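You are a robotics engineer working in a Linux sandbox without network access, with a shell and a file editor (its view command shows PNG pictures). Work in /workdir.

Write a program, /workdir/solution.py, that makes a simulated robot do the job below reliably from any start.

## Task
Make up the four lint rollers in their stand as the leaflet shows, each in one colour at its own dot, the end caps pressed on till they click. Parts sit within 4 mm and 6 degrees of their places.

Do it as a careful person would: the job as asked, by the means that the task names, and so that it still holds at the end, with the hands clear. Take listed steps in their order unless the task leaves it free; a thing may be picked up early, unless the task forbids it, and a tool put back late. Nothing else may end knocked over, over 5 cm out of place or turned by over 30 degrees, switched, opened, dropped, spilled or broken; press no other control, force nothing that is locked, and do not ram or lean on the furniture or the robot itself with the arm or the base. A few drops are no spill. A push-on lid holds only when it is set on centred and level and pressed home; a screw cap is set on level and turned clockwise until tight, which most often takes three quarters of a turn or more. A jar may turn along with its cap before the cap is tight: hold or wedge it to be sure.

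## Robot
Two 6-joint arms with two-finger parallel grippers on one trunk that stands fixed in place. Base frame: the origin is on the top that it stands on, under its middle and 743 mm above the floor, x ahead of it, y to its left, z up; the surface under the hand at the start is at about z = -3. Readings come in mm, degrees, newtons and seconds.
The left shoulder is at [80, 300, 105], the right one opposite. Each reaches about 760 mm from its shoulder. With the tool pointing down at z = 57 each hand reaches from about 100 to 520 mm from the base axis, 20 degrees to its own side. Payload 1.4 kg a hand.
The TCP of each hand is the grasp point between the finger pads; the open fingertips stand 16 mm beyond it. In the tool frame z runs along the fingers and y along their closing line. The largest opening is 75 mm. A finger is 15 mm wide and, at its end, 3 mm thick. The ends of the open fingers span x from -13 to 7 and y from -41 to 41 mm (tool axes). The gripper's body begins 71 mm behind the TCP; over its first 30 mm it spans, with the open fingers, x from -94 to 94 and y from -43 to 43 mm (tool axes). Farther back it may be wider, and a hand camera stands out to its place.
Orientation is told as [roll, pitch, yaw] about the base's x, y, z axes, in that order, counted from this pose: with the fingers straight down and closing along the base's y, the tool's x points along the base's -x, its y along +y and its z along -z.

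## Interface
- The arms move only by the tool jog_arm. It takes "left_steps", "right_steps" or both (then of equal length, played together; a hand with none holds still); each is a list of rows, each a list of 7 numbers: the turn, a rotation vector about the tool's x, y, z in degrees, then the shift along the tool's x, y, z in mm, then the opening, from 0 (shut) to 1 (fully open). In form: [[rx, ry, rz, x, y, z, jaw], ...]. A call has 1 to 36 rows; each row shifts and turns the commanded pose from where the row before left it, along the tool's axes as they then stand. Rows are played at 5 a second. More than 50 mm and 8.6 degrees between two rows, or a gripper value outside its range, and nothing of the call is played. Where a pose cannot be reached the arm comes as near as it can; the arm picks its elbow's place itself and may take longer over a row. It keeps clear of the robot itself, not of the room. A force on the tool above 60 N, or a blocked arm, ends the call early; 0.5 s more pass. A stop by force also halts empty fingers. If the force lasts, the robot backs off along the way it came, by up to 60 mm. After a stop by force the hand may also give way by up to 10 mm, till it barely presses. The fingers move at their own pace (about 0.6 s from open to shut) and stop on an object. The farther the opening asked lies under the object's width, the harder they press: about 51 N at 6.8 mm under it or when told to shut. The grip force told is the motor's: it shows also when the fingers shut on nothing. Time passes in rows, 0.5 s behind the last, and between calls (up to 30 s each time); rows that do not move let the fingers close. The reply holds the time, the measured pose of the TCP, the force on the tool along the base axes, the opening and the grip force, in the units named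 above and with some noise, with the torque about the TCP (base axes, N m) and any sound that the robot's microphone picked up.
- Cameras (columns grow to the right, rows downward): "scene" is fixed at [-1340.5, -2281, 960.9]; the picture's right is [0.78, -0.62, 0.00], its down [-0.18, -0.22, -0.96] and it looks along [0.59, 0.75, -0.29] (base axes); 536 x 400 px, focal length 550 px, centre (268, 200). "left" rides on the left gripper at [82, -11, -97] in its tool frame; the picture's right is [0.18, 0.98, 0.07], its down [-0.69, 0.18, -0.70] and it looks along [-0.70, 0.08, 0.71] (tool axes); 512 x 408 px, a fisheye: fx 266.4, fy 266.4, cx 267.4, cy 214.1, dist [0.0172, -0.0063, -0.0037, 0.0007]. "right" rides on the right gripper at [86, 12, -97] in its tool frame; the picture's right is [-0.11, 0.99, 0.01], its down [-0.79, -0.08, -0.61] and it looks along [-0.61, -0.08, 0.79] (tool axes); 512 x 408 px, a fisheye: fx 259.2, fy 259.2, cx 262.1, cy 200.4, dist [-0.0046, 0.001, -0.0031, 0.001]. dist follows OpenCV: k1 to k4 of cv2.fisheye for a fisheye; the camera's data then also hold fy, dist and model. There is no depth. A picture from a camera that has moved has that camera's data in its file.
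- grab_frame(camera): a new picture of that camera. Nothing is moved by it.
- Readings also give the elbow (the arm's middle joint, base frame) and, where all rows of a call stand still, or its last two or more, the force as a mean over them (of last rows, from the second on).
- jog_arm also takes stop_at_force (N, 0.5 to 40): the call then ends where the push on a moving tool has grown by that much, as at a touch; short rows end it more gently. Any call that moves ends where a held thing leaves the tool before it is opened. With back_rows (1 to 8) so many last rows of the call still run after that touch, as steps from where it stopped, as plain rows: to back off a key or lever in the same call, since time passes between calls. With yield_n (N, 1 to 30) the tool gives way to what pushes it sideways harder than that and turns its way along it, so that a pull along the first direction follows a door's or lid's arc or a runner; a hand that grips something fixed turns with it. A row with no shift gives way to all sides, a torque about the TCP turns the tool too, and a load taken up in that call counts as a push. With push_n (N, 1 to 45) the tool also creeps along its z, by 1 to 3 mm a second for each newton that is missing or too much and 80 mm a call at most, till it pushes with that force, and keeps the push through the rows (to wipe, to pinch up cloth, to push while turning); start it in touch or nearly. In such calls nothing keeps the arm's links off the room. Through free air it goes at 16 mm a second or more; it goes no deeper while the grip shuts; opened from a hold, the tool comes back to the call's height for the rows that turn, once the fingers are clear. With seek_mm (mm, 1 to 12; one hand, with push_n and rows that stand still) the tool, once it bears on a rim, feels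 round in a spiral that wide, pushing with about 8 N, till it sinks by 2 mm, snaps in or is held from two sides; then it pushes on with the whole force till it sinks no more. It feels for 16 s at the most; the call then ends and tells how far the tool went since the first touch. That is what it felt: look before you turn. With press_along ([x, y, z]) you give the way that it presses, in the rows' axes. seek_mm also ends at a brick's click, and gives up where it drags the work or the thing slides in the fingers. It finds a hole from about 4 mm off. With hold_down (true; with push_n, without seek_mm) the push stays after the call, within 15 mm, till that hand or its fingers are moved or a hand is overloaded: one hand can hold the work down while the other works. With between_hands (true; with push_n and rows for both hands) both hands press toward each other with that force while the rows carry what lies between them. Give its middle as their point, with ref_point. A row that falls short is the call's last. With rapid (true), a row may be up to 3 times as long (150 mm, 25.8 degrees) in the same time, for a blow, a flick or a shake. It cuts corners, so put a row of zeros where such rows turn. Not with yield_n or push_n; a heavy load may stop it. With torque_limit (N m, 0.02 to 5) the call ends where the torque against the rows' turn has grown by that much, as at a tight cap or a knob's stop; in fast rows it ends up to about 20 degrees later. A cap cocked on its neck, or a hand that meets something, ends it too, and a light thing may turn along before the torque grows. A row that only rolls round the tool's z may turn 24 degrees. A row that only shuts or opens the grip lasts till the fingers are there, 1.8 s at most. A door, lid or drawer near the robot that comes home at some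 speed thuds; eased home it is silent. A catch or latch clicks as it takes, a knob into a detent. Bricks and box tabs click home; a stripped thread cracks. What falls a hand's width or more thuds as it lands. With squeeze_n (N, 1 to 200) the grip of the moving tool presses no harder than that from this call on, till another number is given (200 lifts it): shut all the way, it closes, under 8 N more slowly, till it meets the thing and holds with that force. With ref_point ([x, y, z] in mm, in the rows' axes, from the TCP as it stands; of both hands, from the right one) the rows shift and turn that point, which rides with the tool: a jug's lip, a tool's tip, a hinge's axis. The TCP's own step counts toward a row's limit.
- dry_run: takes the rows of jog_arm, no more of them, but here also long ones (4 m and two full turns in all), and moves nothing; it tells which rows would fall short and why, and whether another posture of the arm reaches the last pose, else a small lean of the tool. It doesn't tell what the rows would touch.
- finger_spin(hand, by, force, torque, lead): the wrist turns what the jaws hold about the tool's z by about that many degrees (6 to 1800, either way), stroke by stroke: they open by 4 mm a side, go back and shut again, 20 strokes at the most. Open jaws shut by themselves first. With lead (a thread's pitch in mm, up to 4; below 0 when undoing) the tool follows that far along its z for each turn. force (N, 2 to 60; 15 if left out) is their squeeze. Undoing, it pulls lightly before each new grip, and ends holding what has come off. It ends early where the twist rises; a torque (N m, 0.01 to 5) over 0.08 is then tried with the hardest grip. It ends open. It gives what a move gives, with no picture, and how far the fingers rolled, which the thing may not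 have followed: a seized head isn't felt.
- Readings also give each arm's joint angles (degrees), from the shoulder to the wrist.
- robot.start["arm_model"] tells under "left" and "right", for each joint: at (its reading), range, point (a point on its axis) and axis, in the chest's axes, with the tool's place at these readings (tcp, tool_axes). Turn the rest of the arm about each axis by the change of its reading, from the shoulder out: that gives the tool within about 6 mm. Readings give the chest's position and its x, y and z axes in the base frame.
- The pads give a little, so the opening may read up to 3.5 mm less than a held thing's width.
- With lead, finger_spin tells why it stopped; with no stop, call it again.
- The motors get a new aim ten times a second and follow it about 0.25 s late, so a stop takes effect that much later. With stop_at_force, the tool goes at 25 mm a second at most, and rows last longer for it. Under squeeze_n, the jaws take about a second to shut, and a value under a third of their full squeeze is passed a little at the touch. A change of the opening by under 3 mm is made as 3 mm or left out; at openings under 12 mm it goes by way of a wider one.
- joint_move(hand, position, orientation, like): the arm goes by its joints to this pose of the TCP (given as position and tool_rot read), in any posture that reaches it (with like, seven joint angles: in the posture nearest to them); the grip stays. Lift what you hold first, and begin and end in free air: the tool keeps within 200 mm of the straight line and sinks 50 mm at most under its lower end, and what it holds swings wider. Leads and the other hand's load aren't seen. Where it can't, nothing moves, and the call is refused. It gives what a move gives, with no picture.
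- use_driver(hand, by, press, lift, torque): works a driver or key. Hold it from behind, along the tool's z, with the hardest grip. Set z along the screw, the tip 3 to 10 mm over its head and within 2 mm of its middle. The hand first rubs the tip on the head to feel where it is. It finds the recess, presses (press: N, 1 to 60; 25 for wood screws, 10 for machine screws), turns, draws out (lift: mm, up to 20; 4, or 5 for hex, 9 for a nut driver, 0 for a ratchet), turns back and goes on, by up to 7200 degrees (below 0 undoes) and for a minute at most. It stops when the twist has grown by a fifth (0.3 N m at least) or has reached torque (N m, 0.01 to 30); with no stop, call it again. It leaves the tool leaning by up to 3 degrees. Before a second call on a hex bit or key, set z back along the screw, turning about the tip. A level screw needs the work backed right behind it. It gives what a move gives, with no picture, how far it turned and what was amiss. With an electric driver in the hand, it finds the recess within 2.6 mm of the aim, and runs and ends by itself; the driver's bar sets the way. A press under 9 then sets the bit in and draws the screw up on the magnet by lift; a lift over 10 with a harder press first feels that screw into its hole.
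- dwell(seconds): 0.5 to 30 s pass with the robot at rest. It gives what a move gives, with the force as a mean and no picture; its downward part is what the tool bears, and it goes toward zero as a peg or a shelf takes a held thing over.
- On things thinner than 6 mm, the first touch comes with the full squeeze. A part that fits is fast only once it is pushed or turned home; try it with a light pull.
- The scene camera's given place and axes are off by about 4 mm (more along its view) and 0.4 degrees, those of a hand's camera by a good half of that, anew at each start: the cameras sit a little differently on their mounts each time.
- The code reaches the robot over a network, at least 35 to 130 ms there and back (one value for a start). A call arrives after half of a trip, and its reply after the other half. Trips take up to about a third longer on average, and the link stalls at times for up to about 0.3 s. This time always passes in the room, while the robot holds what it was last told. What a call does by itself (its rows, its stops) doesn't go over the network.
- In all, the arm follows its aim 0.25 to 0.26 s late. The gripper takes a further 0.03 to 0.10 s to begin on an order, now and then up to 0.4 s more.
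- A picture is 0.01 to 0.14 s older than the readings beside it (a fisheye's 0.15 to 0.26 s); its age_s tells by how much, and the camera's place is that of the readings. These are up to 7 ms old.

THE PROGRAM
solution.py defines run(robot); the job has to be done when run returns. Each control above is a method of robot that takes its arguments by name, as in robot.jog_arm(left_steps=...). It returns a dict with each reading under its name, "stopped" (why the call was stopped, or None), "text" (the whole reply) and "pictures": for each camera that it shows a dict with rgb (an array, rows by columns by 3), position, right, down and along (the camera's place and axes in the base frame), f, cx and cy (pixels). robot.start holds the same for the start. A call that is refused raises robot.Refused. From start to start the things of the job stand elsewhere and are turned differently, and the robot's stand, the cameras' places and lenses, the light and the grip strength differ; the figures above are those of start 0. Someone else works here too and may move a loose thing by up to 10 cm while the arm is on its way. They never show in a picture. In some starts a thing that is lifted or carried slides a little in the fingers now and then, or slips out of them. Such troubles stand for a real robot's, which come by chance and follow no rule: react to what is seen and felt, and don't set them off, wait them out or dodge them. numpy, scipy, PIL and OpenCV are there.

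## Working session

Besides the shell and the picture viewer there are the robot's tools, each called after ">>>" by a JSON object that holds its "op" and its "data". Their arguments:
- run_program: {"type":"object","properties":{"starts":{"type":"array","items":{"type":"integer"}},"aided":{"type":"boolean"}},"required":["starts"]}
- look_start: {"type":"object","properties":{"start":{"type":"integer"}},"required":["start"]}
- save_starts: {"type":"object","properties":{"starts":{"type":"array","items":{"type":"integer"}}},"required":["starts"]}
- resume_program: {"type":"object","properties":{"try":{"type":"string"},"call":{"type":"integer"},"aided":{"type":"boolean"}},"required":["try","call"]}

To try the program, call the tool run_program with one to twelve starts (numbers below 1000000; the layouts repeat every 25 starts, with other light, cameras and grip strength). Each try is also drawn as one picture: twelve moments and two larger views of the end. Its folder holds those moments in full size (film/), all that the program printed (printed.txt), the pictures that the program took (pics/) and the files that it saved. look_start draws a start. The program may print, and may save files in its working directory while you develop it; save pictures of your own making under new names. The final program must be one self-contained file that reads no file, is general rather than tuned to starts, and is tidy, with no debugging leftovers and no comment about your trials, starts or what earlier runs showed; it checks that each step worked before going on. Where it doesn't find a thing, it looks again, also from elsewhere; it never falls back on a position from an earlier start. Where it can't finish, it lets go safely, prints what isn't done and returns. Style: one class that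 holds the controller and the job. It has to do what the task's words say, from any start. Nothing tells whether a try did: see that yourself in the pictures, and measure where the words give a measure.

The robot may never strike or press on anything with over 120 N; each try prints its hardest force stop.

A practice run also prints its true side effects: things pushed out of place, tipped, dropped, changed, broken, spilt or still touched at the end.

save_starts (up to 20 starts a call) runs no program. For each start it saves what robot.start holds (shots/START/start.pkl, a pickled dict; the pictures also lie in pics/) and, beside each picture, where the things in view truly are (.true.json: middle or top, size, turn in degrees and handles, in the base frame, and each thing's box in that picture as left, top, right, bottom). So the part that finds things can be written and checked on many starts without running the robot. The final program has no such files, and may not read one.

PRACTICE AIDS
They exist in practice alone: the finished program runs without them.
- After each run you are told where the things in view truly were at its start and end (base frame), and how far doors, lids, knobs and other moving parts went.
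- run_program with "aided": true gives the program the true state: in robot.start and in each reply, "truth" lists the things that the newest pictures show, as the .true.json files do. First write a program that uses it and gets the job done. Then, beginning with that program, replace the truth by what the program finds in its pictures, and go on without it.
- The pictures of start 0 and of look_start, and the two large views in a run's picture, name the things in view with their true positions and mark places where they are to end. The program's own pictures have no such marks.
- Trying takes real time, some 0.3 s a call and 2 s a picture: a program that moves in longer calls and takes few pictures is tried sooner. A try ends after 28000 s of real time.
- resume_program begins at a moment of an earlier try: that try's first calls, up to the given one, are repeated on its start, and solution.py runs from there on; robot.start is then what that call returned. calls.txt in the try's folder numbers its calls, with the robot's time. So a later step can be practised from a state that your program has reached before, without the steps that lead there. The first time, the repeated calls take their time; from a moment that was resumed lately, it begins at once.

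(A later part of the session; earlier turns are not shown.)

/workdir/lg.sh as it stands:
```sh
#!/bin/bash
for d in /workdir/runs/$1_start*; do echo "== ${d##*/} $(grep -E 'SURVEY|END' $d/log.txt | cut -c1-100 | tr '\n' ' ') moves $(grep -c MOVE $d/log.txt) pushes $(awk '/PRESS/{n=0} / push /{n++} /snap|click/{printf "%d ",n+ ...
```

>>> {"op": "run_program", "data": {"starts": [149,139,132,133,136,138,150,151,152,154,155,143]}}

```text
start 149: the program ran to its end; ended at 1704 s after 1209 calls; force stops 0; side effects: none; picture: runs/042_start149/film.png
truly, at the start (base frame, mm): roller stand middle [172.0, -4.0, 21.0], turned 105.0 degrees; orange roller handle middle [381.0, -329.0, 25.0], turned -88.0 degrees; orange guard ring middle [338.0, -137.0, 5.0], turned 177.0 degrees; roller core middle [199.0, 240.0, 51.0], turned 118.0 degrees; sticky refill middle [474.0, 221.0, 51.0], turned -86.0 degrees; blue roller handle middle [377.0, -221.0, 25.0], turned -88.0 degrees; blue guard ring middle [346.0, 100.0, 5.0], turned -159.0 degrees; roller core middle [389.0, 213.0, 51.0], turned -137.0 degrees; sticky refill middle [552.0, 244.0, 51.0], turned 78.0 degrees; green roller handle middle [383.0, -381.0, 25.0], turned -88.0 degrees; green guard ring middle [652.0, 252.0, 5.0], turned -40.0 degrees; roller core middle [145.0, 340.0, 51.0], turned -61.0 degrees; sticky refill middle [365.0, 396.0, 51.0], turned 148.0 degrees; red roller handle middle [379.0, -275.0, 25.0], turned -88.0 degrees; red guard ring middle [376.0, -32.0, 5.0], turned -95.0 degrees; roller core middle [304.0, 219.0, 51.0], turned -84.0 degrees
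truly, at the end (base frame, mm): roller stand middle [172.0, -4.0, 21.0], turned 105.0 degrees; orange roller handle middle [195.0, -123.0, 119.0], turned -61.0 degrees; orange guard ring middle [195.0, -123.0, 109.0], turned -164.0 degrees; sticky refill middle [133.0, 111.0, 166.0], turned -148.0 degrees; blue roller handle middle [174.0, -45.0, 119.0], turned -49.0 degrees; blue guard ring middle [174.0, -45.0, 109.0], turned 174.0 degrees; sticky refill middle [195.0, -123.0, 166.0], turned -4.0 degrees; green roller handle middle [154.0, 33.0, 119.0], turned -73.0 degrees; green guard ring middle [154.0, 33.0, 109.0], turned -97.0 degrees; sticky refill middle [153.0, 33.0, 166.0], turned 58.0 degrees; red roller handle middle [133.0, 111.0, 119.0], turned 8.0 degrees; red guard ring middle [134.0, 111.0, 109.0], turned -115.0 degrees; sticky refill middle [174.0, -46.0, 166.0], turned -77.0 degrees; orange end cap middle [195.0, -123.0, 227.0], turned 68.0 degrees; blue end cap middle [174.0, -45.0, 227.0], turned 154.0 degrees; green end cap middle [154.0, 33.0, 227.0], turned 129.0 degrees
Setback: the green handle is not seen in its seat
Setback: stopped in row 8 (left hand): the held thing left the tool; the commanded pose is now the measured one
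All four rollers are made up.

start 139: the program ran to its end; ended at 1423 s after 996 calls; force stops 0; side effects: none; picture: runs/042_start139/film.png
truly, at the start (base frame, mm): roller stand middle [251.0, -141.0, 19.0], turned -89.0 degrees; orange roller handle middle [387.0, -437.0, 23.0], turned -82.0 degrees; orange guard ring middle [357.0, -256.0, 3.0], turned 167.0 degrees; roller core middle [250.0, 225.0, 48.0], turned 146.0 degrees; sticky refill middle [462.0, 190.0, 48.0], turned -105.0 degrees; blue roller handle middle [372.0, -332.0, 23.0], turned -82.0 degrees; blue guard ring middle [360.0, -88.0, 3.0], turned -71.0 degrees; roller core middle [163.0, 162.0, 48.0], turned -156.0 degrees; sticky refill middle [318.0, 90.0, 48.0], turned 163.0 degrees; green roller handle middle [394.0, -487.0, 23.0], turned -82.0 degrees; green guard ring middle [374.0, 214.0, 3.0], turned 61.0 degrees; roller core middle [553.0, 114.0, 48.0], turned 141.0 degrees; sticky refill middle [380.0, -17.0, 48.0], turned -99.0 degrees; red roller handle middle [385.0, -395.0, 23.0], turned -89.0 degrees; red guard ring middle [111.0, 67.0, 3.0], turned -119.0 degrees; sticky refill middle [232.0, 68.0, 48.0], turned -8.0 degrees
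truly, at the end (base frame, mm): roller stand middle [251.0, -141.0, 19.0], turned -89.0 degrees; orange roller handle middle [256.0, -23.0, 114.0], turned -44.0 degrees; orange guard ring middle [256.0, -24.0, 104.0], turned 144.0 degrees; sticky refill middle [260.0, -181.0, 159.0], turned -157.0 degrees; blue roller handle middle [258.0, -102.0, 114.0], turned -81.0 degrees; blue guard ring middle [258.0, -102.0, 104.0], turned -137.0 degrees; sticky refill middle [257.0, -24.0, 159.0], turned 144.0 degrees; green roller handle middle [260.0, -179.0, 114.0], turned -89.0 degrees; green guard ring middle [259.0, -180.0, 104.0], turned 40.0 degrees; sticky refill middle [262.0, -258.0, 159.0], turned -152.0 degrees; red roller handle middle [262.0, -258.0, 114.0], turned -5.0 degrees; red guard ring middle [262.0, -258.0, 104.0], turned 119.0 degrees; sticky refill middle [259.0, -103.0, 159.0], turned -33.0 degrees; orange end cap middle [256.0, -23.0, 218.0], turned 177.0 degrees; blue end cap middle [258.0, -102.0, 218.0], turned 65.0 degrees; green end cap middle [260.0, -179.0, 218.0], turned 150.0 degrees
All four rollers are made up.

start 132: the program ran to its end; ended at 1331 s after 981 calls; force stops 0; side effects: none; picture: runs/042_start132/film.png
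truly, at the start (base frame, mm): roller stand middle [199.0, -76.0, 12.0], turned 124.0 degrees; orange roller handle middle [396.0, -379.0, 16.0], turned -80.0 degrees; orange guard ring middle [388.0, -200.0, -2.0], turned -70.0 degrees; roller core middle [156.0, 161.0, 39.0], turned -86.0 degrees; sticky refill middle [368.0, 47.0, 39.0], turned 53.0 degrees; blue roller handle middle [380.0, -285.0, 16.0], turned -80.0 degrees; blue guard ring middle [376.0, -50.0, -2.0], turned -101.0 degrees; roller core middle [274.0, 285.0, 39.0], turned -37.0 degrees; sticky refill middle [593.0, 188.0, 39.0], turned 165.0 degrees; green roller handle middle [404.0, -425.0, 16.0], turned -80.0 degrees; green guard ring middle [304.0, 158.0, -2.0], turned -30.0 degrees; roller core middle [141.0, 230.0, 39.0], turned 4.0 degrees; sticky refill middle [476.0, 193.0, 39.0], turned -65.0 degrees; red roller handle middle [388.0, -332.0, 16.0], turned -80.0 degrees; red guard ring middle [394.0, -132.0, -2.0], turned 65.0 degrees; roller core middle [514.0, 277.0, 39.0], turned 66.0 degrees
truly, at the end (base frame, mm): roller stand middle [199.0, -76.0, 12.0], turned 124.0 degrees; orange roller handle middle [253.0, -171.0, 100.0], turned -71.0 degrees; orange guard ring middle [253.0, -171.0, 91.0], turned -56.0 degrees; sticky refill middle [213.0, -110.0, 142.0], turned 46.0 degrees; blue roller handle middle [213.0, -111.0, 100.0], turned -50.0 degrees; blue guard ring middle [213.0, -110.0, 91.0], turned -127.0 degrees; sticky refill middle [133.0, 8.0, 142.0], turned 112.0 degrees; green roller handle middle [173.0, -51.0, 100.0], turned -48.0 degrees; green guard ring middle [173.0, -51.0, 91.0], turned -52.0 degrees; sticky refill middle [172.0, -51.0, 142.0], turned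 -123.0 degrees; red roller handle middle [133.0, 9.0, 100.0], turned -6.0 degrees; red guard ring middle [133.0, 9.0, 91.0], turned 42.0 degrees; sticky refill middle [253.0, -170.0, 142.0], turned -38.0 degrees; orange end cap middle [253.0, -171.0, 196.0], turned 68.0 degrees; blue end cap middle [213.0, -111.0, 196.0], turned 166.0 degrees; green end cap middle [173.0, -51.0, 196.0], turned 93.0 degrees
All four rollers are made up.

start 133: the program ran to its end; ended at 1440 s after 1057 calls; force stops 0; side effects: none; picture: runs/042_start133/film.png
truly, at the start (base frame, mm): roller stand middle [279.0, -134.0, 17.0], turned -95.0 degrees; orange roller handle middle [282.0, -474.0, 21.0], turned -91.0 degrees; orange guard ring middle [359.0, -248.0, 1.0], turned -123.0 degrees; roller core middle [461.0, 64.0, 46.0], turned 95.0 degrees; sticky refill middle [133.0, -137.0, 47.0], turned -148.0 degrees; blue roller handle middle [284.0, -368.0, 21.0], turned -91.0 degrees; blue guard ring middle [229.0, 112.0, 1.0], turned -37.0 degrees; roller core middle [446.0, 131.0, 46.0], turned 73.0 degrees; sticky refill middle [547.0, 202.0, 47.0], turned 74.0 degrees; green roller handle middle [281.0, -525.0, 21.0], turned -91.0 degrees; green guard ring middle [348.0, 131.0, 1.0], turned 36.0 degrees; roller core middle [389.0, -86.0, 46.0], turned -37.0 degrees; sticky refill middle [546.0, 99.0, 47.0], turned -110.0 degrees; red roller handle middle [283.0, -422.0, 21.0], turned -91.0 degrees; red guard ring middle [399.0, -184.0, 1.0], turned -102.0 degrees; roller core middle [286.0, 207.0, 46.0], turned 15.0 degrees
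truly, at the end (base frame, mm): roller stand middle [280.0, -134.0, 17.0], turned -95.0 degrees; orange roller handle middle [299.0, -17.0, 113.0], turned -7.0 degrees; orange guard ring middle [299.0, -17.0, 103.0], turned -17.0 degrees; sticky refill middle [277.0, -251.0, 158.0], turned -149.0 degrees; blue roller handle middle [291.0, -95.0, 112.0], turned -25.0 degrees; blue guard ring middle [292.0, -96.0, 103.0], turned -91.0 degrees; sticky refill middle [291.0, -96.0, 158.0], turned 13.0 degrees; green roller handle middle [284.0, -173.0, 112.0], turned -36.0 degrees; green guard ring middle [285.0, -173.0, 103.0], turned 14.0 degrees; sticky refill middle [284.0, -173.0, 158.0], turned -152.0 degrees; red roller handle middle [277.0, -252.0, 113.0], turned -34.0 degrees; red guard ring middle [277.0, -251.0, 103.0], turned 163.0 degrees; sticky refill middle [300.0, -17.0, 158.0], turned -144.0 degrees; orange end cap middle [299.0, -17.0, 218.0], turned 139.0 degrees; blue end cap middle [291.0, -95.0, 218.0], turned 103.0 degrees; green end cap middle [284.0, -173.0, 218.0], turned 34.0 degrees
Setback: the red ring is not where it was
Setback: stopped in row 12 (left hand): the held thing left the tool; the commanded pose is now the measured one
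Setback: the right arm was held up on its way
All four rollers are made up.

start 136: the program ran to its end; ended at 1633 s after 1148 calls; force stops 0; side effects: none; picture: runs/042_start136/film.png
truly, at the start (base frame, mm): roller stand middle [249.0, -116.0, 18.0], turned -96.0 degrees; orange roller handle middle [328.0, -454.0, 23.0], turned -89.0 degrees; orange guard ring middle [88.0, -65.0, 2.0], turned -153.0 degrees; roller core middle [338.0, 133.0, 49.0], turned 170.0 degrees; sticky refill middle [335.0, 322.0, 49.0], turned -72.0 degrees; blue roller handle middle [328.0, -343.0, 23.0], turned -90.0 degrees; blue guard ring middle [120.0, 40.0, 2.0], turned 176.0 degrees; roller core middle [356.0, 186.0, 49.0], turned -76.0 degrees; sticky refill middle [523.0, 253.0, 49.0], turned 3.0 degrees; green roller handle middle [329.0, -508.0, 23.0], turned -90.0 degrees; green guard ring middle [508.0, 84.0, 2.0], turned -84.0 degrees; roller core middle [278.0, 101.0, 49.0], turned 141.0 degrees; sticky refill middle [508.0, 160.0, 49.0], turned 135.0 degrees; red roller handle middle [328.0, -399.0, 23.0], turned -89.0 degrees; red guard ring middle [382.0, -183.0, 2.0], turned -66.0 degrees; roller core middle [190.0, 214.0, 49.0], turned 123.0 degrees
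truly, at the end (base frame, mm): roller stand middle [249.0, -116.0, 18.0], turned -96.0 degrees; orange roller handle middle [270.0, 6.0, 118.0], turned -46.0 degrees; orange guard ring middle [270.0, 6.0, 108.0], turned 110.0 degrees; sticky refill middle [245.0, -240.0, 166.0], turned -127.0 degrees; blue roller handle middle [262.0, -76.0, 118.0], turned -83.0 degrees; blue guard ring middle [262.0, -76.0, 108.0], turned 73.0 degrees; sticky refill middle [260.0, -75.0, 166.0], turned -60.0 degrees; green roller handle middle [254.0, -157.0, 118.0], turned -85.0 degrees; green guard ring middle [254.0, -158.0, 108.0], turned -118.0 degrees; sticky refill middle [254.0, -157.0, 166.0], turned 72.0 degrees; red roller handle middle [246.0, -239.0, 118.0], turned -102.0 degrees; red guard ring middle [246.0, -239.0, 108.0], turned -98.0 degrees; sticky refill middle [270.0, 5.0, 166.0], turned 89.0 degrees; orange end cap middle [270.0, 6.0, 228.0], turned -114.0 degrees; blue end cap middle [262.0, -76.0, 228.0], turned -118.0 degrees; green end cap middle [254.0, -157.0, 228.0], turned -90.0 degrees
Setback: the red ring is not where it was
Setback: stopped in row 13 (right hand): the held thing left the tool; the commanded pose is now the measured one
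All four rollers are made up.

start 138: the program ran to its end; ended at 1350 s after 988 calls; force stops 0; side effects: none; picture: runs/042_start138/film.png
truly, at the start (base frame, mm): roller stand middle [180.0, -80.0, 17.0], turned 118.0 degrees; orange roller handle middle [316.0, -437.0, 21.0], turned -88.0 degrees; orange guard ring middle [378.0, -234.0, 2.0], turned -72.0 degrees; roller core middle [427.0, 87.0, 46.0], turned 28.0 degrees; sticky refill middle [421.0, 272.0, 46.0], turned -22.0 degrees; blue roller handle middle [313.0, -336.0, 21.0], turned -88.0 degrees; blue guard ring middle [363.0, -88.0, 2.0], turned -87.0 degrees; roller core middle [315.0, 111.0, 46.0], turned 34.0 degrees; sticky refill middle [581.0, 206.0, 46.0], turned -179.0 degrees; green roller handle middle [318.0, -489.0, 21.0], turned -88.0 degrees; green guard ring middle [348.0, 22.0, 2.0], turned -53.0 degrees; roller core middle [251.0, 113.0, 46.0], turned 22.0 degrees; sticky refill middle [385.0, 199.0, 46.0], turned 175.0 degrees; red roller handle middle [314.0, -386.0, 21.0], turned -88.0 degrees; red guard ring middle [342.0, -159.0, 2.0], turned -110.0 degrees; roller core middle [259.0, 190.0, 46.0], turned -15.0 degrees
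truly, at the end (base frame, mm): roller stand middle [180.0, -80.0, 17.0], turned 118.0 degrees; orange roller handle middle [227.0, -186.0, 111.0], turned 20.0 degrees; orange guard ring middle [227.0, -186.0, 102.0], turned -54.0 degrees; sticky refill middle [155.0, -49.0, 156.0], turned -94.0 degrees; blue roller handle middle [191.0, -117.0, 111.0], turned -61.0 degrees; blue guard ring middle [192.0, -117.0, 102.0], turned -116.0 degrees; roller core middle [119.0, 20.0, 156.0], turned -27.0 degrees; sticky refill middle [191.0, -117.0, 156.0], turned 111.0 degrees; green roller handle middle [155.0, -49.0, 111.0], turned -60.0 degrees; green guard ring middle [155.0, -49.0, 102.0], turned -78.0 degrees; sticky refill middle [226.0, -185.0, 156.0], turned 170.0 degrees; red roller handle middle [119.0, 19.0, 111.0], turned -21.0 degrees; red guard ring middle [120.0, 19.0, 102.0], turned -129.0 degrees; sticky refill middle [119.0, 21.0, 156.0], turned -169.0 degrees; orange end cap middle [227.0, -186.0, 214.0], turned 86.0 degrees; blue end cap middle [191.0, -117.0, 214.0], turned 165.0 degrees
All four rollers are made up.

start 150: the program ran to its end; ended at 1604 s after 1100 calls; force stops 0; side effects: none; picture: runs/042_start150/film.png
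truly, at the start (base frame, mm): roller stand middle [207.0, -141.0, 19.0], turned -95.0 degrees; orange roller handle middle [309.0, -474.0, 24.0], turned -83.0 degrees; orange guard ring middle [286.0, -288.0, 3.0], turned -103.0 degrees; roller core middle [160.0, 175.0, 50.0], turned -33.0 degrees; sticky refill middle [407.0, 65.0, 50.0], turned -91.0 degrees; blue roller handle middle [295.0, -365.0, 24.0], turned -83.0 degrees; blue guard ring middle [304.0, -89.0, 3.0], turned -88.0 degrees; roller core middle [45.0, -92.0, 50.0], turned -146.0 degrees; sticky refill middle [330.0, 124.0, 50.0], turned -27.0 degrees; green roller handle middle [317.0, -530.0, 24.0], turned -82.0 degrees; green guard ring middle [329.0, -20.0, 3.0], turned -76.0 degrees; roller core middle [348.0, 273.0, 50.0], turned -107.0 degrees; sticky refill middle [560.0, 207.0, 50.0], turned 123.0 degrees; red roller handle middle [302.0, -420.0, 24.0], turned -83.0 degrees; red guard ring middle [339.0, -188.0, 3.0], turned 18.0 degrees; roller core middle [268.0, 118.0, 50.0], turned -21.0 degrees
truly, at the end (base frame, mm): roller stand middle [207.0, -141.0, 19.0], turned -95.0 degrees; orange roller handle middle [226.0, -18.0, 120.0], turned -36.0 degrees; orange guard ring middle [226.0, -18.0, 110.0], turned -162.0 degrees; sticky refill middle [206.0, -265.0, 168.0], turned -138.0 degrees; blue roller handle middle [219.0, -100.0, 120.0], turned -76.0 degrees; blue guard ring middle [219.0, -100.0, 110.0], turned 178.0 degrees; sticky refill middle [211.0, -184.0, 168.0], turned -75.0 degrees; green roller handle middle [212.0, -183.0, 120.0], turned -14.0 degrees; green guard ring middle [212.0, -183.0, 110.0], turned -74.0 degrees; sticky refill middle [226.0, -18.0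, 168.0], turned 69.0 degrees; red roller handle middle [205.0, -265.0, 120.0], turned -57.0 degrees; red guard ring middle [206.0, -265.0, 110.0], turned -38.0 degrees; sticky refill middle [218.0, -101.0, 168.0], turned -93.0 degrees; orange end cap middle [225.0, -18.0, 230.0], turned -164.0 degrees; blue end cap middle [219.0, -100.0, 230.0], turned -77.0 degrees; green end cap middle [212.0, -183.0, 230.0], turned 123.0 degrees
Setback: stopped in row 10 (right hand): the held thing left the tool; the commanded pose is now the measured one
All four rollers are made up.

start 151: the program ran to its end; ended at 1412 s after 995 calls; force stops 0; side effects: none; picture: runs/042_start151/film.png
truly, at the start (base frame, mm): roller stand middle [211.0, -31.0, 20.0], turned 89.0 degrees; orange roller handle middle [286.0, -417.0, 25.0], turned -92.0 degrees; orange guard ring middle [316.0, -201.0, 4.0], turned -111.0 degrees; roller core middle [529.0, 203.0, 51.0], turned 5.0 degrees; sticky refill middle [341.0, 130.0, 51.0], turned 90.0 degrees; blue roller handle middle [291.0, -307.0, 25.0], turned -92.0 degrees; blue guard ring middle [363.0, -31.0, 4.0], turned -93.0 degrees; roller core middle [150.0, 241.0, 51.0], turned -60.0 degrees; sticky refill middle [277.0, 287.0, 51.0], turned 62.0 degrees; green roller handle middle [283.0, -470.0, 25.0], turned -92.0 degrees; green guard ring middle [339.0, 53.0, 4.0], turned -103.0 degrees; roller core middle [322.0, 214.0, 51.0], turned -91.0 degrees; sticky refill middle [391.0, 368.0, 51.0], turned -40.0 degrees; red roller handle middle [288.0, -362.0, 25.0], turned -92.0 degrees; red guard ring middle [343.0, -118.0, 4.0], turned -30.0 degrees; roller core middle [109.0, -55.0, 51.0],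 turned 135.0 degrees
truly, at the end (base frame, mm): roller stand middle [211.0, -31.0, 20.0], turned 89.0 degrees; orange roller handle middle [200.0, -155.0, 120.0], turned -36.0 degrees; orange guard ring middle [200.0, -154.0, 110.0], turned -94.0 degrees; sticky refill middle [202.0, -71.0, 168.0], turned 54.0 degrees; blue roller handle middle [202.0, -72.0, 120.0], turned -49.0 degrees; blue guard ring middle [202.0, -72.0, 110.0], turned -134.0 degrees; sticky refill middle [202.0, -155.0, 168.0], turned 57.0 degrees; green roller handle middle [204.0, 10.0, 120.0], turned -31.0 degrees; green guard ring middle [204.0, 11.0, 110.0], turned -165.0 degrees; sticky refill middle [205.0, 92.0, 168.0], turned -105.0 degrees; red roller handle middle [205.0, 92.0, 120.0], turned -11.0 degrees; red guard ring middle [206.0, 93.0, 110.0], turned -8.0 degrees; roller core middle [205.0, 93.0, 168.0], turned 142.0 degrees; sticky refill middle [203.0, 11.0, 168.0], turned 147.0 degrees; orange end cap middle [200.0, -155.0, 231.0], turned 60.0 degrees; blue end cap middle [202.0, -72.0, 231.0], turned 43.0 degrees
All four rollers are made up.

start 152: the program ran to its end; ended at 1640 s after 1127 calls; force stops 0; side effects: none; picture: runs/042_start152/film.png
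truly, at the start (base frame, mm): roller stand middle [275.0, -114.0, 20.0], turned -90.0 degrees; orange roller handle middle [353.0, -448.0, 25.0], turned -88.0 degrees; orange guard ring middle [374.0, -225.0, 4.0], turned -131.0 degrees; roller core middle [343.0, 268.0, 51.0], turned 156.0 degrees; sticky refill middle [391.0, 21.0, 51.0], turned -76.0 degrees; blue roller handle middle [349.0, -340.0, 25.0], turned -87.0 degrees; blue guard ring middle [376.0, -59.0, 4.0], turned -91.0 degrees; sticky refill middle [204.0, 229.0, 51.0], turned 93.0 degrees; green roller handle middle [356.0, -503.0, 25.0], turned -87.0 degrees; green guard ring middle [390.0, 126.0, 4.0], turned -176.0 degrees; roller core middle [407.0, 190.0, 51.0], turned -82.0 degrees; sticky refill middle [490.0, 188.0, 51.0], turned 61.0 degrees; red roller handle middle [351.0, -393.0, 25.0], turned -88.0 degrees; red guard ring middle [392.0, -145.0, 4.0], turned -97.0 degrees; roller core middle [270.0, 200.0, 51.0], turned 175.0 degrees; sticky refill middle [615.0, 190.0, 51.0], turned 43.0 degrees
truly, at the end (base frame, mm): roller stand middle [275.0, -114.0, 20.0], turned -90.0 degrees; orange roller handle middle [282.0, 8.0, 120.0], turned -70.0 degrees; orange guard ring middle [282.0, 7.0, 110.0], turned 9.0 degrees; sticky refill middle [282.0, 9.0, 167.0], turned -59.0 degrees; blue roller handle middle [283.0, -74.0, 120.0], turned -68.0 degrees; blue guard ring middle [283.0, -74.0, 110.0], turned -177.0 degrees; sticky refill middle [282.0, -237.0, 167.0], turned 53.0 degrees; green roller handle middle [283.0, -155.0, 120.0], turned 63.0 degrees; green guard ring middle [284.0, -155.0, 110.0], turned 134.0 degrees; sticky refill middle [284.0, -156.0, 167.0], turned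 11.0 degrees; red roller handle middle [284.0, -237.0, 120.0], turned -42.0 degrees; red guard ring middle [284.0, -237.0, 110.0], turned -154.0 degrees; sticky refill middle [283.0, -74.0, 167.0], turned -5.0 degrees; orange end cap middle [282.0, 8.0, 229.0], turned -124.0 degrees; blue end cap middle [283.0, -74.0, 229.0], turned 29.0 degrees; green end cap middle [283.0, -155.0, 229.0], turned 51.0 degrees
Setback: stopped in row 8 (right hand): the held thing left the tool; the commanded pose is now the measured one
Setback: the grey core can't be brought to its seat as it is held
All four rollers are made up.

start 154: the program ran to its end; ended at 1356 s after 960 calls; force stops 0; side effects: none; picture: runs/042_start154/film.png
truly, at the start (base frame, mm): roller stand middle [279.0, -98.0, 17.0], turned -93.0 degrees; orange roller handle middle [345.0, -414.0, 22.0], turned -89.0 degrees; orange guard ring middle [362.0, -228.0, 2.0], turned -94.0 degrees; roller core middle [418.0, 96.0, 46.0], turned -6.0 degrees; sticky refill middle [84.0, 81.0, 46.0], turned -43.0 degrees; blue roller handle middle [342.0, -312.0, 22.0], turned -88.0 degrees; blue guard ring middle [130.0, -48.0, 2.0], turned 93.0 degrees; roller core middle [347.0, 289.0, 46.0], turned -72.0 degrees; sticky refill middle [121.0, 185.0, 46.0], turned 134.0 degrees; green roller handle middle [343.0, -475.0, 22.0], turned -95.0 degrees; green guard ring middle [223.0, 155.0, 2.0], turned 165.0 degrees; roller core middle [676.0, 122.0, 46.0], turned -134.0 degrees; sticky refill middle [503.0, 159.0, 46.0], turned 79.0 degrees; red roller handle middle [343.0, -364.0, 22.0], turned -89.0 degrees; red guard ring middle [391.0, -58.0, 2.0], turned -129.0 degrees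; roller core middle [314.0, 221.0, 46.0], turned -59.0 degrees
truly, at the end (base frame, mm): roller stand middle [279.0, -98.0, 17.0], turned -93.0 degrees; orange roller handle middle [294.0, 17.0, 111.0], turned -66.0 degrees; orange guard ring middle [294.0, 17.0, 102.0], turned -45.0 degrees; sticky refill middle [294.0, 17.0, 156.0], turned 33.0 degrees; blue roller handle middle [289.0, -60.0, 111.0], turned -63.0 degrees; blue guard ring middle [290.0, -61.0, 102.0], turned 6.0 degrees; sticky refill middle [280.0, -214.0, 156.0], turned 64.0 degrees; green roller handle middle [285.0, -137.0, 111.0], turned -94.0 degrees; green guard ring middle [285.0, -138.0, 102.0], turned 112.0 degrees; sticky refill middle [285.0, -138.0, 156.0], turned 33.0 degrees; red roller handle middle [280.0, -214.0, 111.0], turned -93.0 degrees; red guard ring middle [281.0, -215.0, 102.0], turned 156.0 degrees; sticky refill middle [289.0, -61.0, 156.0], turned -76.0 degrees; orange end cap middle [294.0, 17.0, 214.0], turned -97.0 degrees; blue end cap middle [289.0, -60.0, 214.0], turned 121.0 degrees; green end cap middle [285.0, -137.0, 214.0], turned 56.0 degrees
All four rollers are made up.

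start 155: the program ran to its end; ended at 1305 s after 958 calls; force stops 0; side effects: none; picture: runs/042_start155/film.png
truly, at the start (base frame, mm): roller stand middle [260.0, -114.0, 15.0], turned -90.0 degrees; orange roller handle middle [274.0, -436.0, 20.0], turned -98.0 degrees; orange guard ring middle [355.0, -211.0, 1.0], turned 30.0 degrees; roller core middle [306.0, 292.0, 43.0], turned 123.0 degrees; sticky refill middle [584.0, 199.0, 43.0], turned -175.0 degrees; blue roller handle middle [288.0, -340.0, 20.0], turned -98.0 degrees; blue guard ring middle [377.0, -58.0, 1.0], turned -132.0 degrees; roller core middle [439.0, 339.0, 43.0], turned -80.0 degrees; sticky refill middle [385.0, 239.0, 43.0], turned 39.0 degrees; green roller handle middle [267.0, -487.0, 20.0], turned -98.0 degrees; green guard ring middle [485.0, 255.0, 1.0], turned 164.0 degrees; roller core middle [133.0, 2.0, 43.0], turned -151.0 degrees; sticky refill middle [445.0, 132.0, 43.0], turned -17.0 degrees; red roller handle middle [281.0, -388.0, 20.0], turned -98.0 degrees; red guard ring middle [381.0, -140.0, 1.0], turned -87.0 degrees; sticky refill middle [289.0, 123.0, 43.0], turned -111.0 degrees
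truly, at the end (base frame, mm): roller stand middle [260.0, -114.0, 15.0], turned -90.0 degrees; orange roller handle middle [268.0, -3.0, 105.0], turned -67.0 degrees; orange guard ring middle [268.0, -4.0, 97.0], turned 74.0 degrees; sticky refill middle [267.0, -78.0, 149.0], turned 132.0 degrees; blue roller handle middle [268.0, -77.0, 105.0], turned -71.0 degrees; blue guard ring middle [267.0, -77.0, 97.0], turned -141.0 degrees; sticky refill middle [267.0, -152.0, 149.0], turned -13.0 degrees; green roller handle middle [268.0, -152.0, 105.0], turned -83.0 degrees; green guard ring middle [268.0, -152.0, 97.0], turned 50.0 degrees; sticky refill middle [268.0, -227.0, 149.0], turned -34.0 degrees; red roller handle middle [267.0, -226.0, 105.0], turned -116.0 degrees; red guard ring middle [267.0, -226.0, 97.0], turned -132.0 degrees; sticky refill middle [268.0, -4.0, 149.0], turned -129.0 degrees; orange end cap middle [268.0, -3.0, 205.0], turned 80.0 degrees; blue end cap middle [268.0, -77.0, 205.0], turned -175.0 degrees; green end cap middle [268.0, -152.0, 205.0], turned 118.0 degrees
All four rollers are made up.

start 143: the program ran to its end; ended at 1739 s after 1254 calls; force stops 0; side effects: none; picture: runs/042_start143/film.png
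truly, at the start (base frame, mm): roller stand middle [198.0, -112.0, 16.0], turned -96.0 degrees; orange roller handle middle [309.0, -459.0, 21.0], turned -95.0 degrees; orange guard ring middle [352.0, -233.0, 1.0], turned -100.0 degrees; roller core middle [313.0, 177.0, 46.0], turned 56.0 degrees; sticky refill middle [426.0, -5.0, 46.0], turned 31.0 degrees; blue roller handle middle [319.0, -354.0, 21.0], turned -95.0 degrees; blue guard ring middle [345.0, -72.0, 1.0], turned -74.0 degrees; roller core middle [112.0, 64.0, 46.0], turned 157.0 degrees; sticky refill middle [458.0, 201.0, 46.0], turned -91.0 degrees; green roller handle middle [305.0, -511.0, 21.0], turned -95.0 degrees; green guard ring middle [355.0, 95.0, 1.0], turned -97.0 degrees; sticky refill middle [406.0, 242.0, 46.0], turned -100.0 degrees; red roller handle middle [314.0, -406.0, 21.0], turned -95.0 degrees; red guard ring middle [362.0, -164.0, 1.0], turned -104.0 degrees; roller core middle [146.0, 245.0, 46.0], turned 126.0 degrees; sticky refill middle [525.0, 102.0, 46.0], turned 84.0 degrees
truly, at the end (base frame, mm): roller stand middle [198.0, -112.0, 16.0], turned -96.0 degrees; orange roller handle middle [218.0, 5.0, 112.0], turned -35.0 degrees; orange guard ring middle [218.0, 5.0, 103.0], turned -88.0 degrees; sticky refill middle [192.0, -230.0, 158.0], turned 19.0 degrees; blue roller handle middle [210.0, -73.0, 112.0], turned -66.0 degrees; blue guard ring middle [210.0, -73.0, 103.0], turned -74.0 degrees; sticky refill middle [209.0, -74.0, 158.0], turned -149.0 degrees; green roller handle middle [202.0, -152.0, 112.0], turned -31.0 degrees; green guard ring middle [202.0, -152.0, 103.0], turned -146.0 degrees; sticky refill middle [201.0, -153.0, 158.0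], turned -163.0 degrees; red roller handle middle [193.0, -230.0, 112.0], turned -45.0 degrees; red guard ring middle [193.0, -230.0, 103.0], turned -122.0 degrees; sticky refill middle [218.0, 4.0, 158.0], turned 45.0 degrees; orange end cap middle [218.0, 5.0, 218.0], turned 57.0 degrees; blue end cap middle [210.0, -73.0, 218.0], turned 142.0 degrees; green end cap middle [202.0, -152.0, 218.0], turned 113.0 degrees
Setback: the red cap does not go on
All four rollers are made up.
```

```bash
cd /workdir && ./lg.sh 042 14; for d in runs/042_start*; do echo -n "${d##*start}:$(grep -c 'heard: snap' $d/log.txt)/$(grep -c 'GIVE UP' $d/log.txt) "; done; cat > ends.py <<'E'
import sys,glob,cv2,numpy as np
ims=[]
for d in sorted(glob.glob(f'/workdir/runs/{sys.argv[1]}_start*')):
    im=cv2.imread(sorted(glob.glob(d+'/film/*.png'))[-1]);im=cv2.resize(im,(480,358));cv2.putText(im,d.split('start')[-1],(5,22),0,.8,(0,255,255),2);ims.append(im)
ims+=[0*ims[0]]*(-len(ims)%4)
cv2.imwrite('/workdir/tmp/a.png',np.vstack([np.hstack(ims[i:i+4]) for i in range(0,len(ims),4)]))
E
python ends.py 042
```

```text
== 042_start132 77 SURVEY bench -6.2 scale 0.902 missing [] 981 END real=1899  moves 22 pushes 2 1 1 2 
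== 042_start133 78 SURVEY bench -2.8 scale 0.984 missing [] 1057 END real=2209  moves 23 pushes 5 6 7 4 
239 SETBACK the red ring is not where it was ['pick_up']
259 FOUND ('rring', 'standing', ([ 362., -144.,    5.]), ([ 0., -0.,  1.]))
743 SETBACK stopped in row 12 (left hand): the held thing left the tool ['set_down', 'travel', 'drive', 'drive', 'play', 'play']
756 FOUND ('grefill1', 'lying', ([366., -92.,  22.]), ([-0.4 ,  0.91, -0.  ]))
1032   !! jog_arm right hand out of reach: row 7 (row 7: the arm would meet the other arm; short by 8.0 mm and 2.0 degrees)
== 042_start136 77 SURVEY bench -0.5 scale 1.029 missing [] 1148 END real=2541  moves 25 pushes 6 8 7 7 
313 SETBACK the red ring is not where it was ['pick_up']
328 FOUND ('rring', 'standing', ([ 366., -244.,    5.]), ([ 0., -0.,  1.]))
770 SETBACK stopped in row 13 (right hand): the held thing left the tool ['set_down', 'travel', 'drive', 'drive', 'play', 'play']
788 FOUND ('grefill0', 'lying', ([ 418., -164.,   24.]), ([0.84, 0.54, 0.02]))
== 042_start138 78 SURVEY bench -0.4 scale 0.963 missing [] 988 END real=2028  moves 21 pushes 5 6 7 5 
== 042_start139 78 SURVEY bench -1.3 scale 0.979 missing [] 996 END real=2271  moves 22 pushes 7 6 7 7 
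== 042_start143 78 SURVEY bench -1.2 scale 0.982 missing [] 1254 END real=2677  moves 24 pushes 3 2 3 3 
944 SETBACK the red cap does not go on ['set_down', 'engage']
== 042_start149 78 SURVEY bench -0.3 scale 1.009 missing [] 1209 END real=2421  moves 27 pushes 7 8 7 7 
241 SETBACK the green handle is not seen in its seat ['set_down']
307 FOUND ('ghandle', 'lying', ([257., 196.,  16.]), ([ 0.34,  0.94, -0.01]))
938 SETBACK stopped in row 8 (left hand): the held thing left the tool ['set_down', 'travel', 'drive', 'drive', 'play', 'play']
954 FOUND ('rcap', 'standing', ([473., -10.,   8.]), ([-0., -0.,  1.]))
== 042_start150 76 SURVEY bench -1.9 scale 1.032 missing ['gcore1'] 1100 END real=2360  moves 24 pushes 5 5 5 7 
86 FOUND ('gcore1', 'standing', ([149., 178.,  51.]), ([-0., -0.,  1.]))
406 SETBACK stopped in row 10 (right hand): the held thing left the tool ['set_down', 'travel', 'drive', 'drive', 'play', 'play']
424 FOUND ('gring', 'standing', ([ 294., -170.,    5.]), ([-0., -0.,  1.]))
== 042_start151 78 SURVEY bench -0.2 scale 1.031 missing [] 995 END real=2172  moves 21 pushes 5 5 6 5 
== 042_start152 77 SURVEY bench -1.7 scale 1.023 missing [] 1127 END real=2403  moves 25 pushes 7 7 7 8 
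170   !! jog_arm stopped in row 8 (right hand): the held thing left the tool
172 SETBACK stopped in row 8 (right hand): the held thing left the tool ['set_down', 'travel', 'drive', 'drive', 'play', 'play']
181 FOUND ('ghandle', 'lying', ([ 454., -544.,   16.]), ([ 0.95,  0.3 , -0.02]))
590   !! jog_arm right hand out of reach: row 4 (row 4: the arm would meet the other arm; short by 7.0 mm and 1.0 degrees)
643 SETBACK the grey core can't be brought to its seat as it is held ['set_down']
== 042_start154 76 SURVEY bench -2.0 scale 0.964 missing ['gcore1', 'grefill1'] 960 END real=2132  moves 20 pushes 7 6 7 8 
85 FOUND ('gcore1', 'standing', ([308., 226.,  48.]), ([ 0., -0.,  1.])) ('grefill1', 'standing', ([591., 154.,  49.]), ([0., 0., 1.]))
92 FOUND
== 042_start155 76 SURVEY bench -4.9 scale 0.927 missing [] 958 END real=2029  moves 21 pushes 6 4 5 4 
132:4/0 133:4/0 136:4/0 138:4/0 139:4/0 143:4/0 149:4/0 150:4/0 151:4/0 152:4/0 154:4/0 155:4/0 
```

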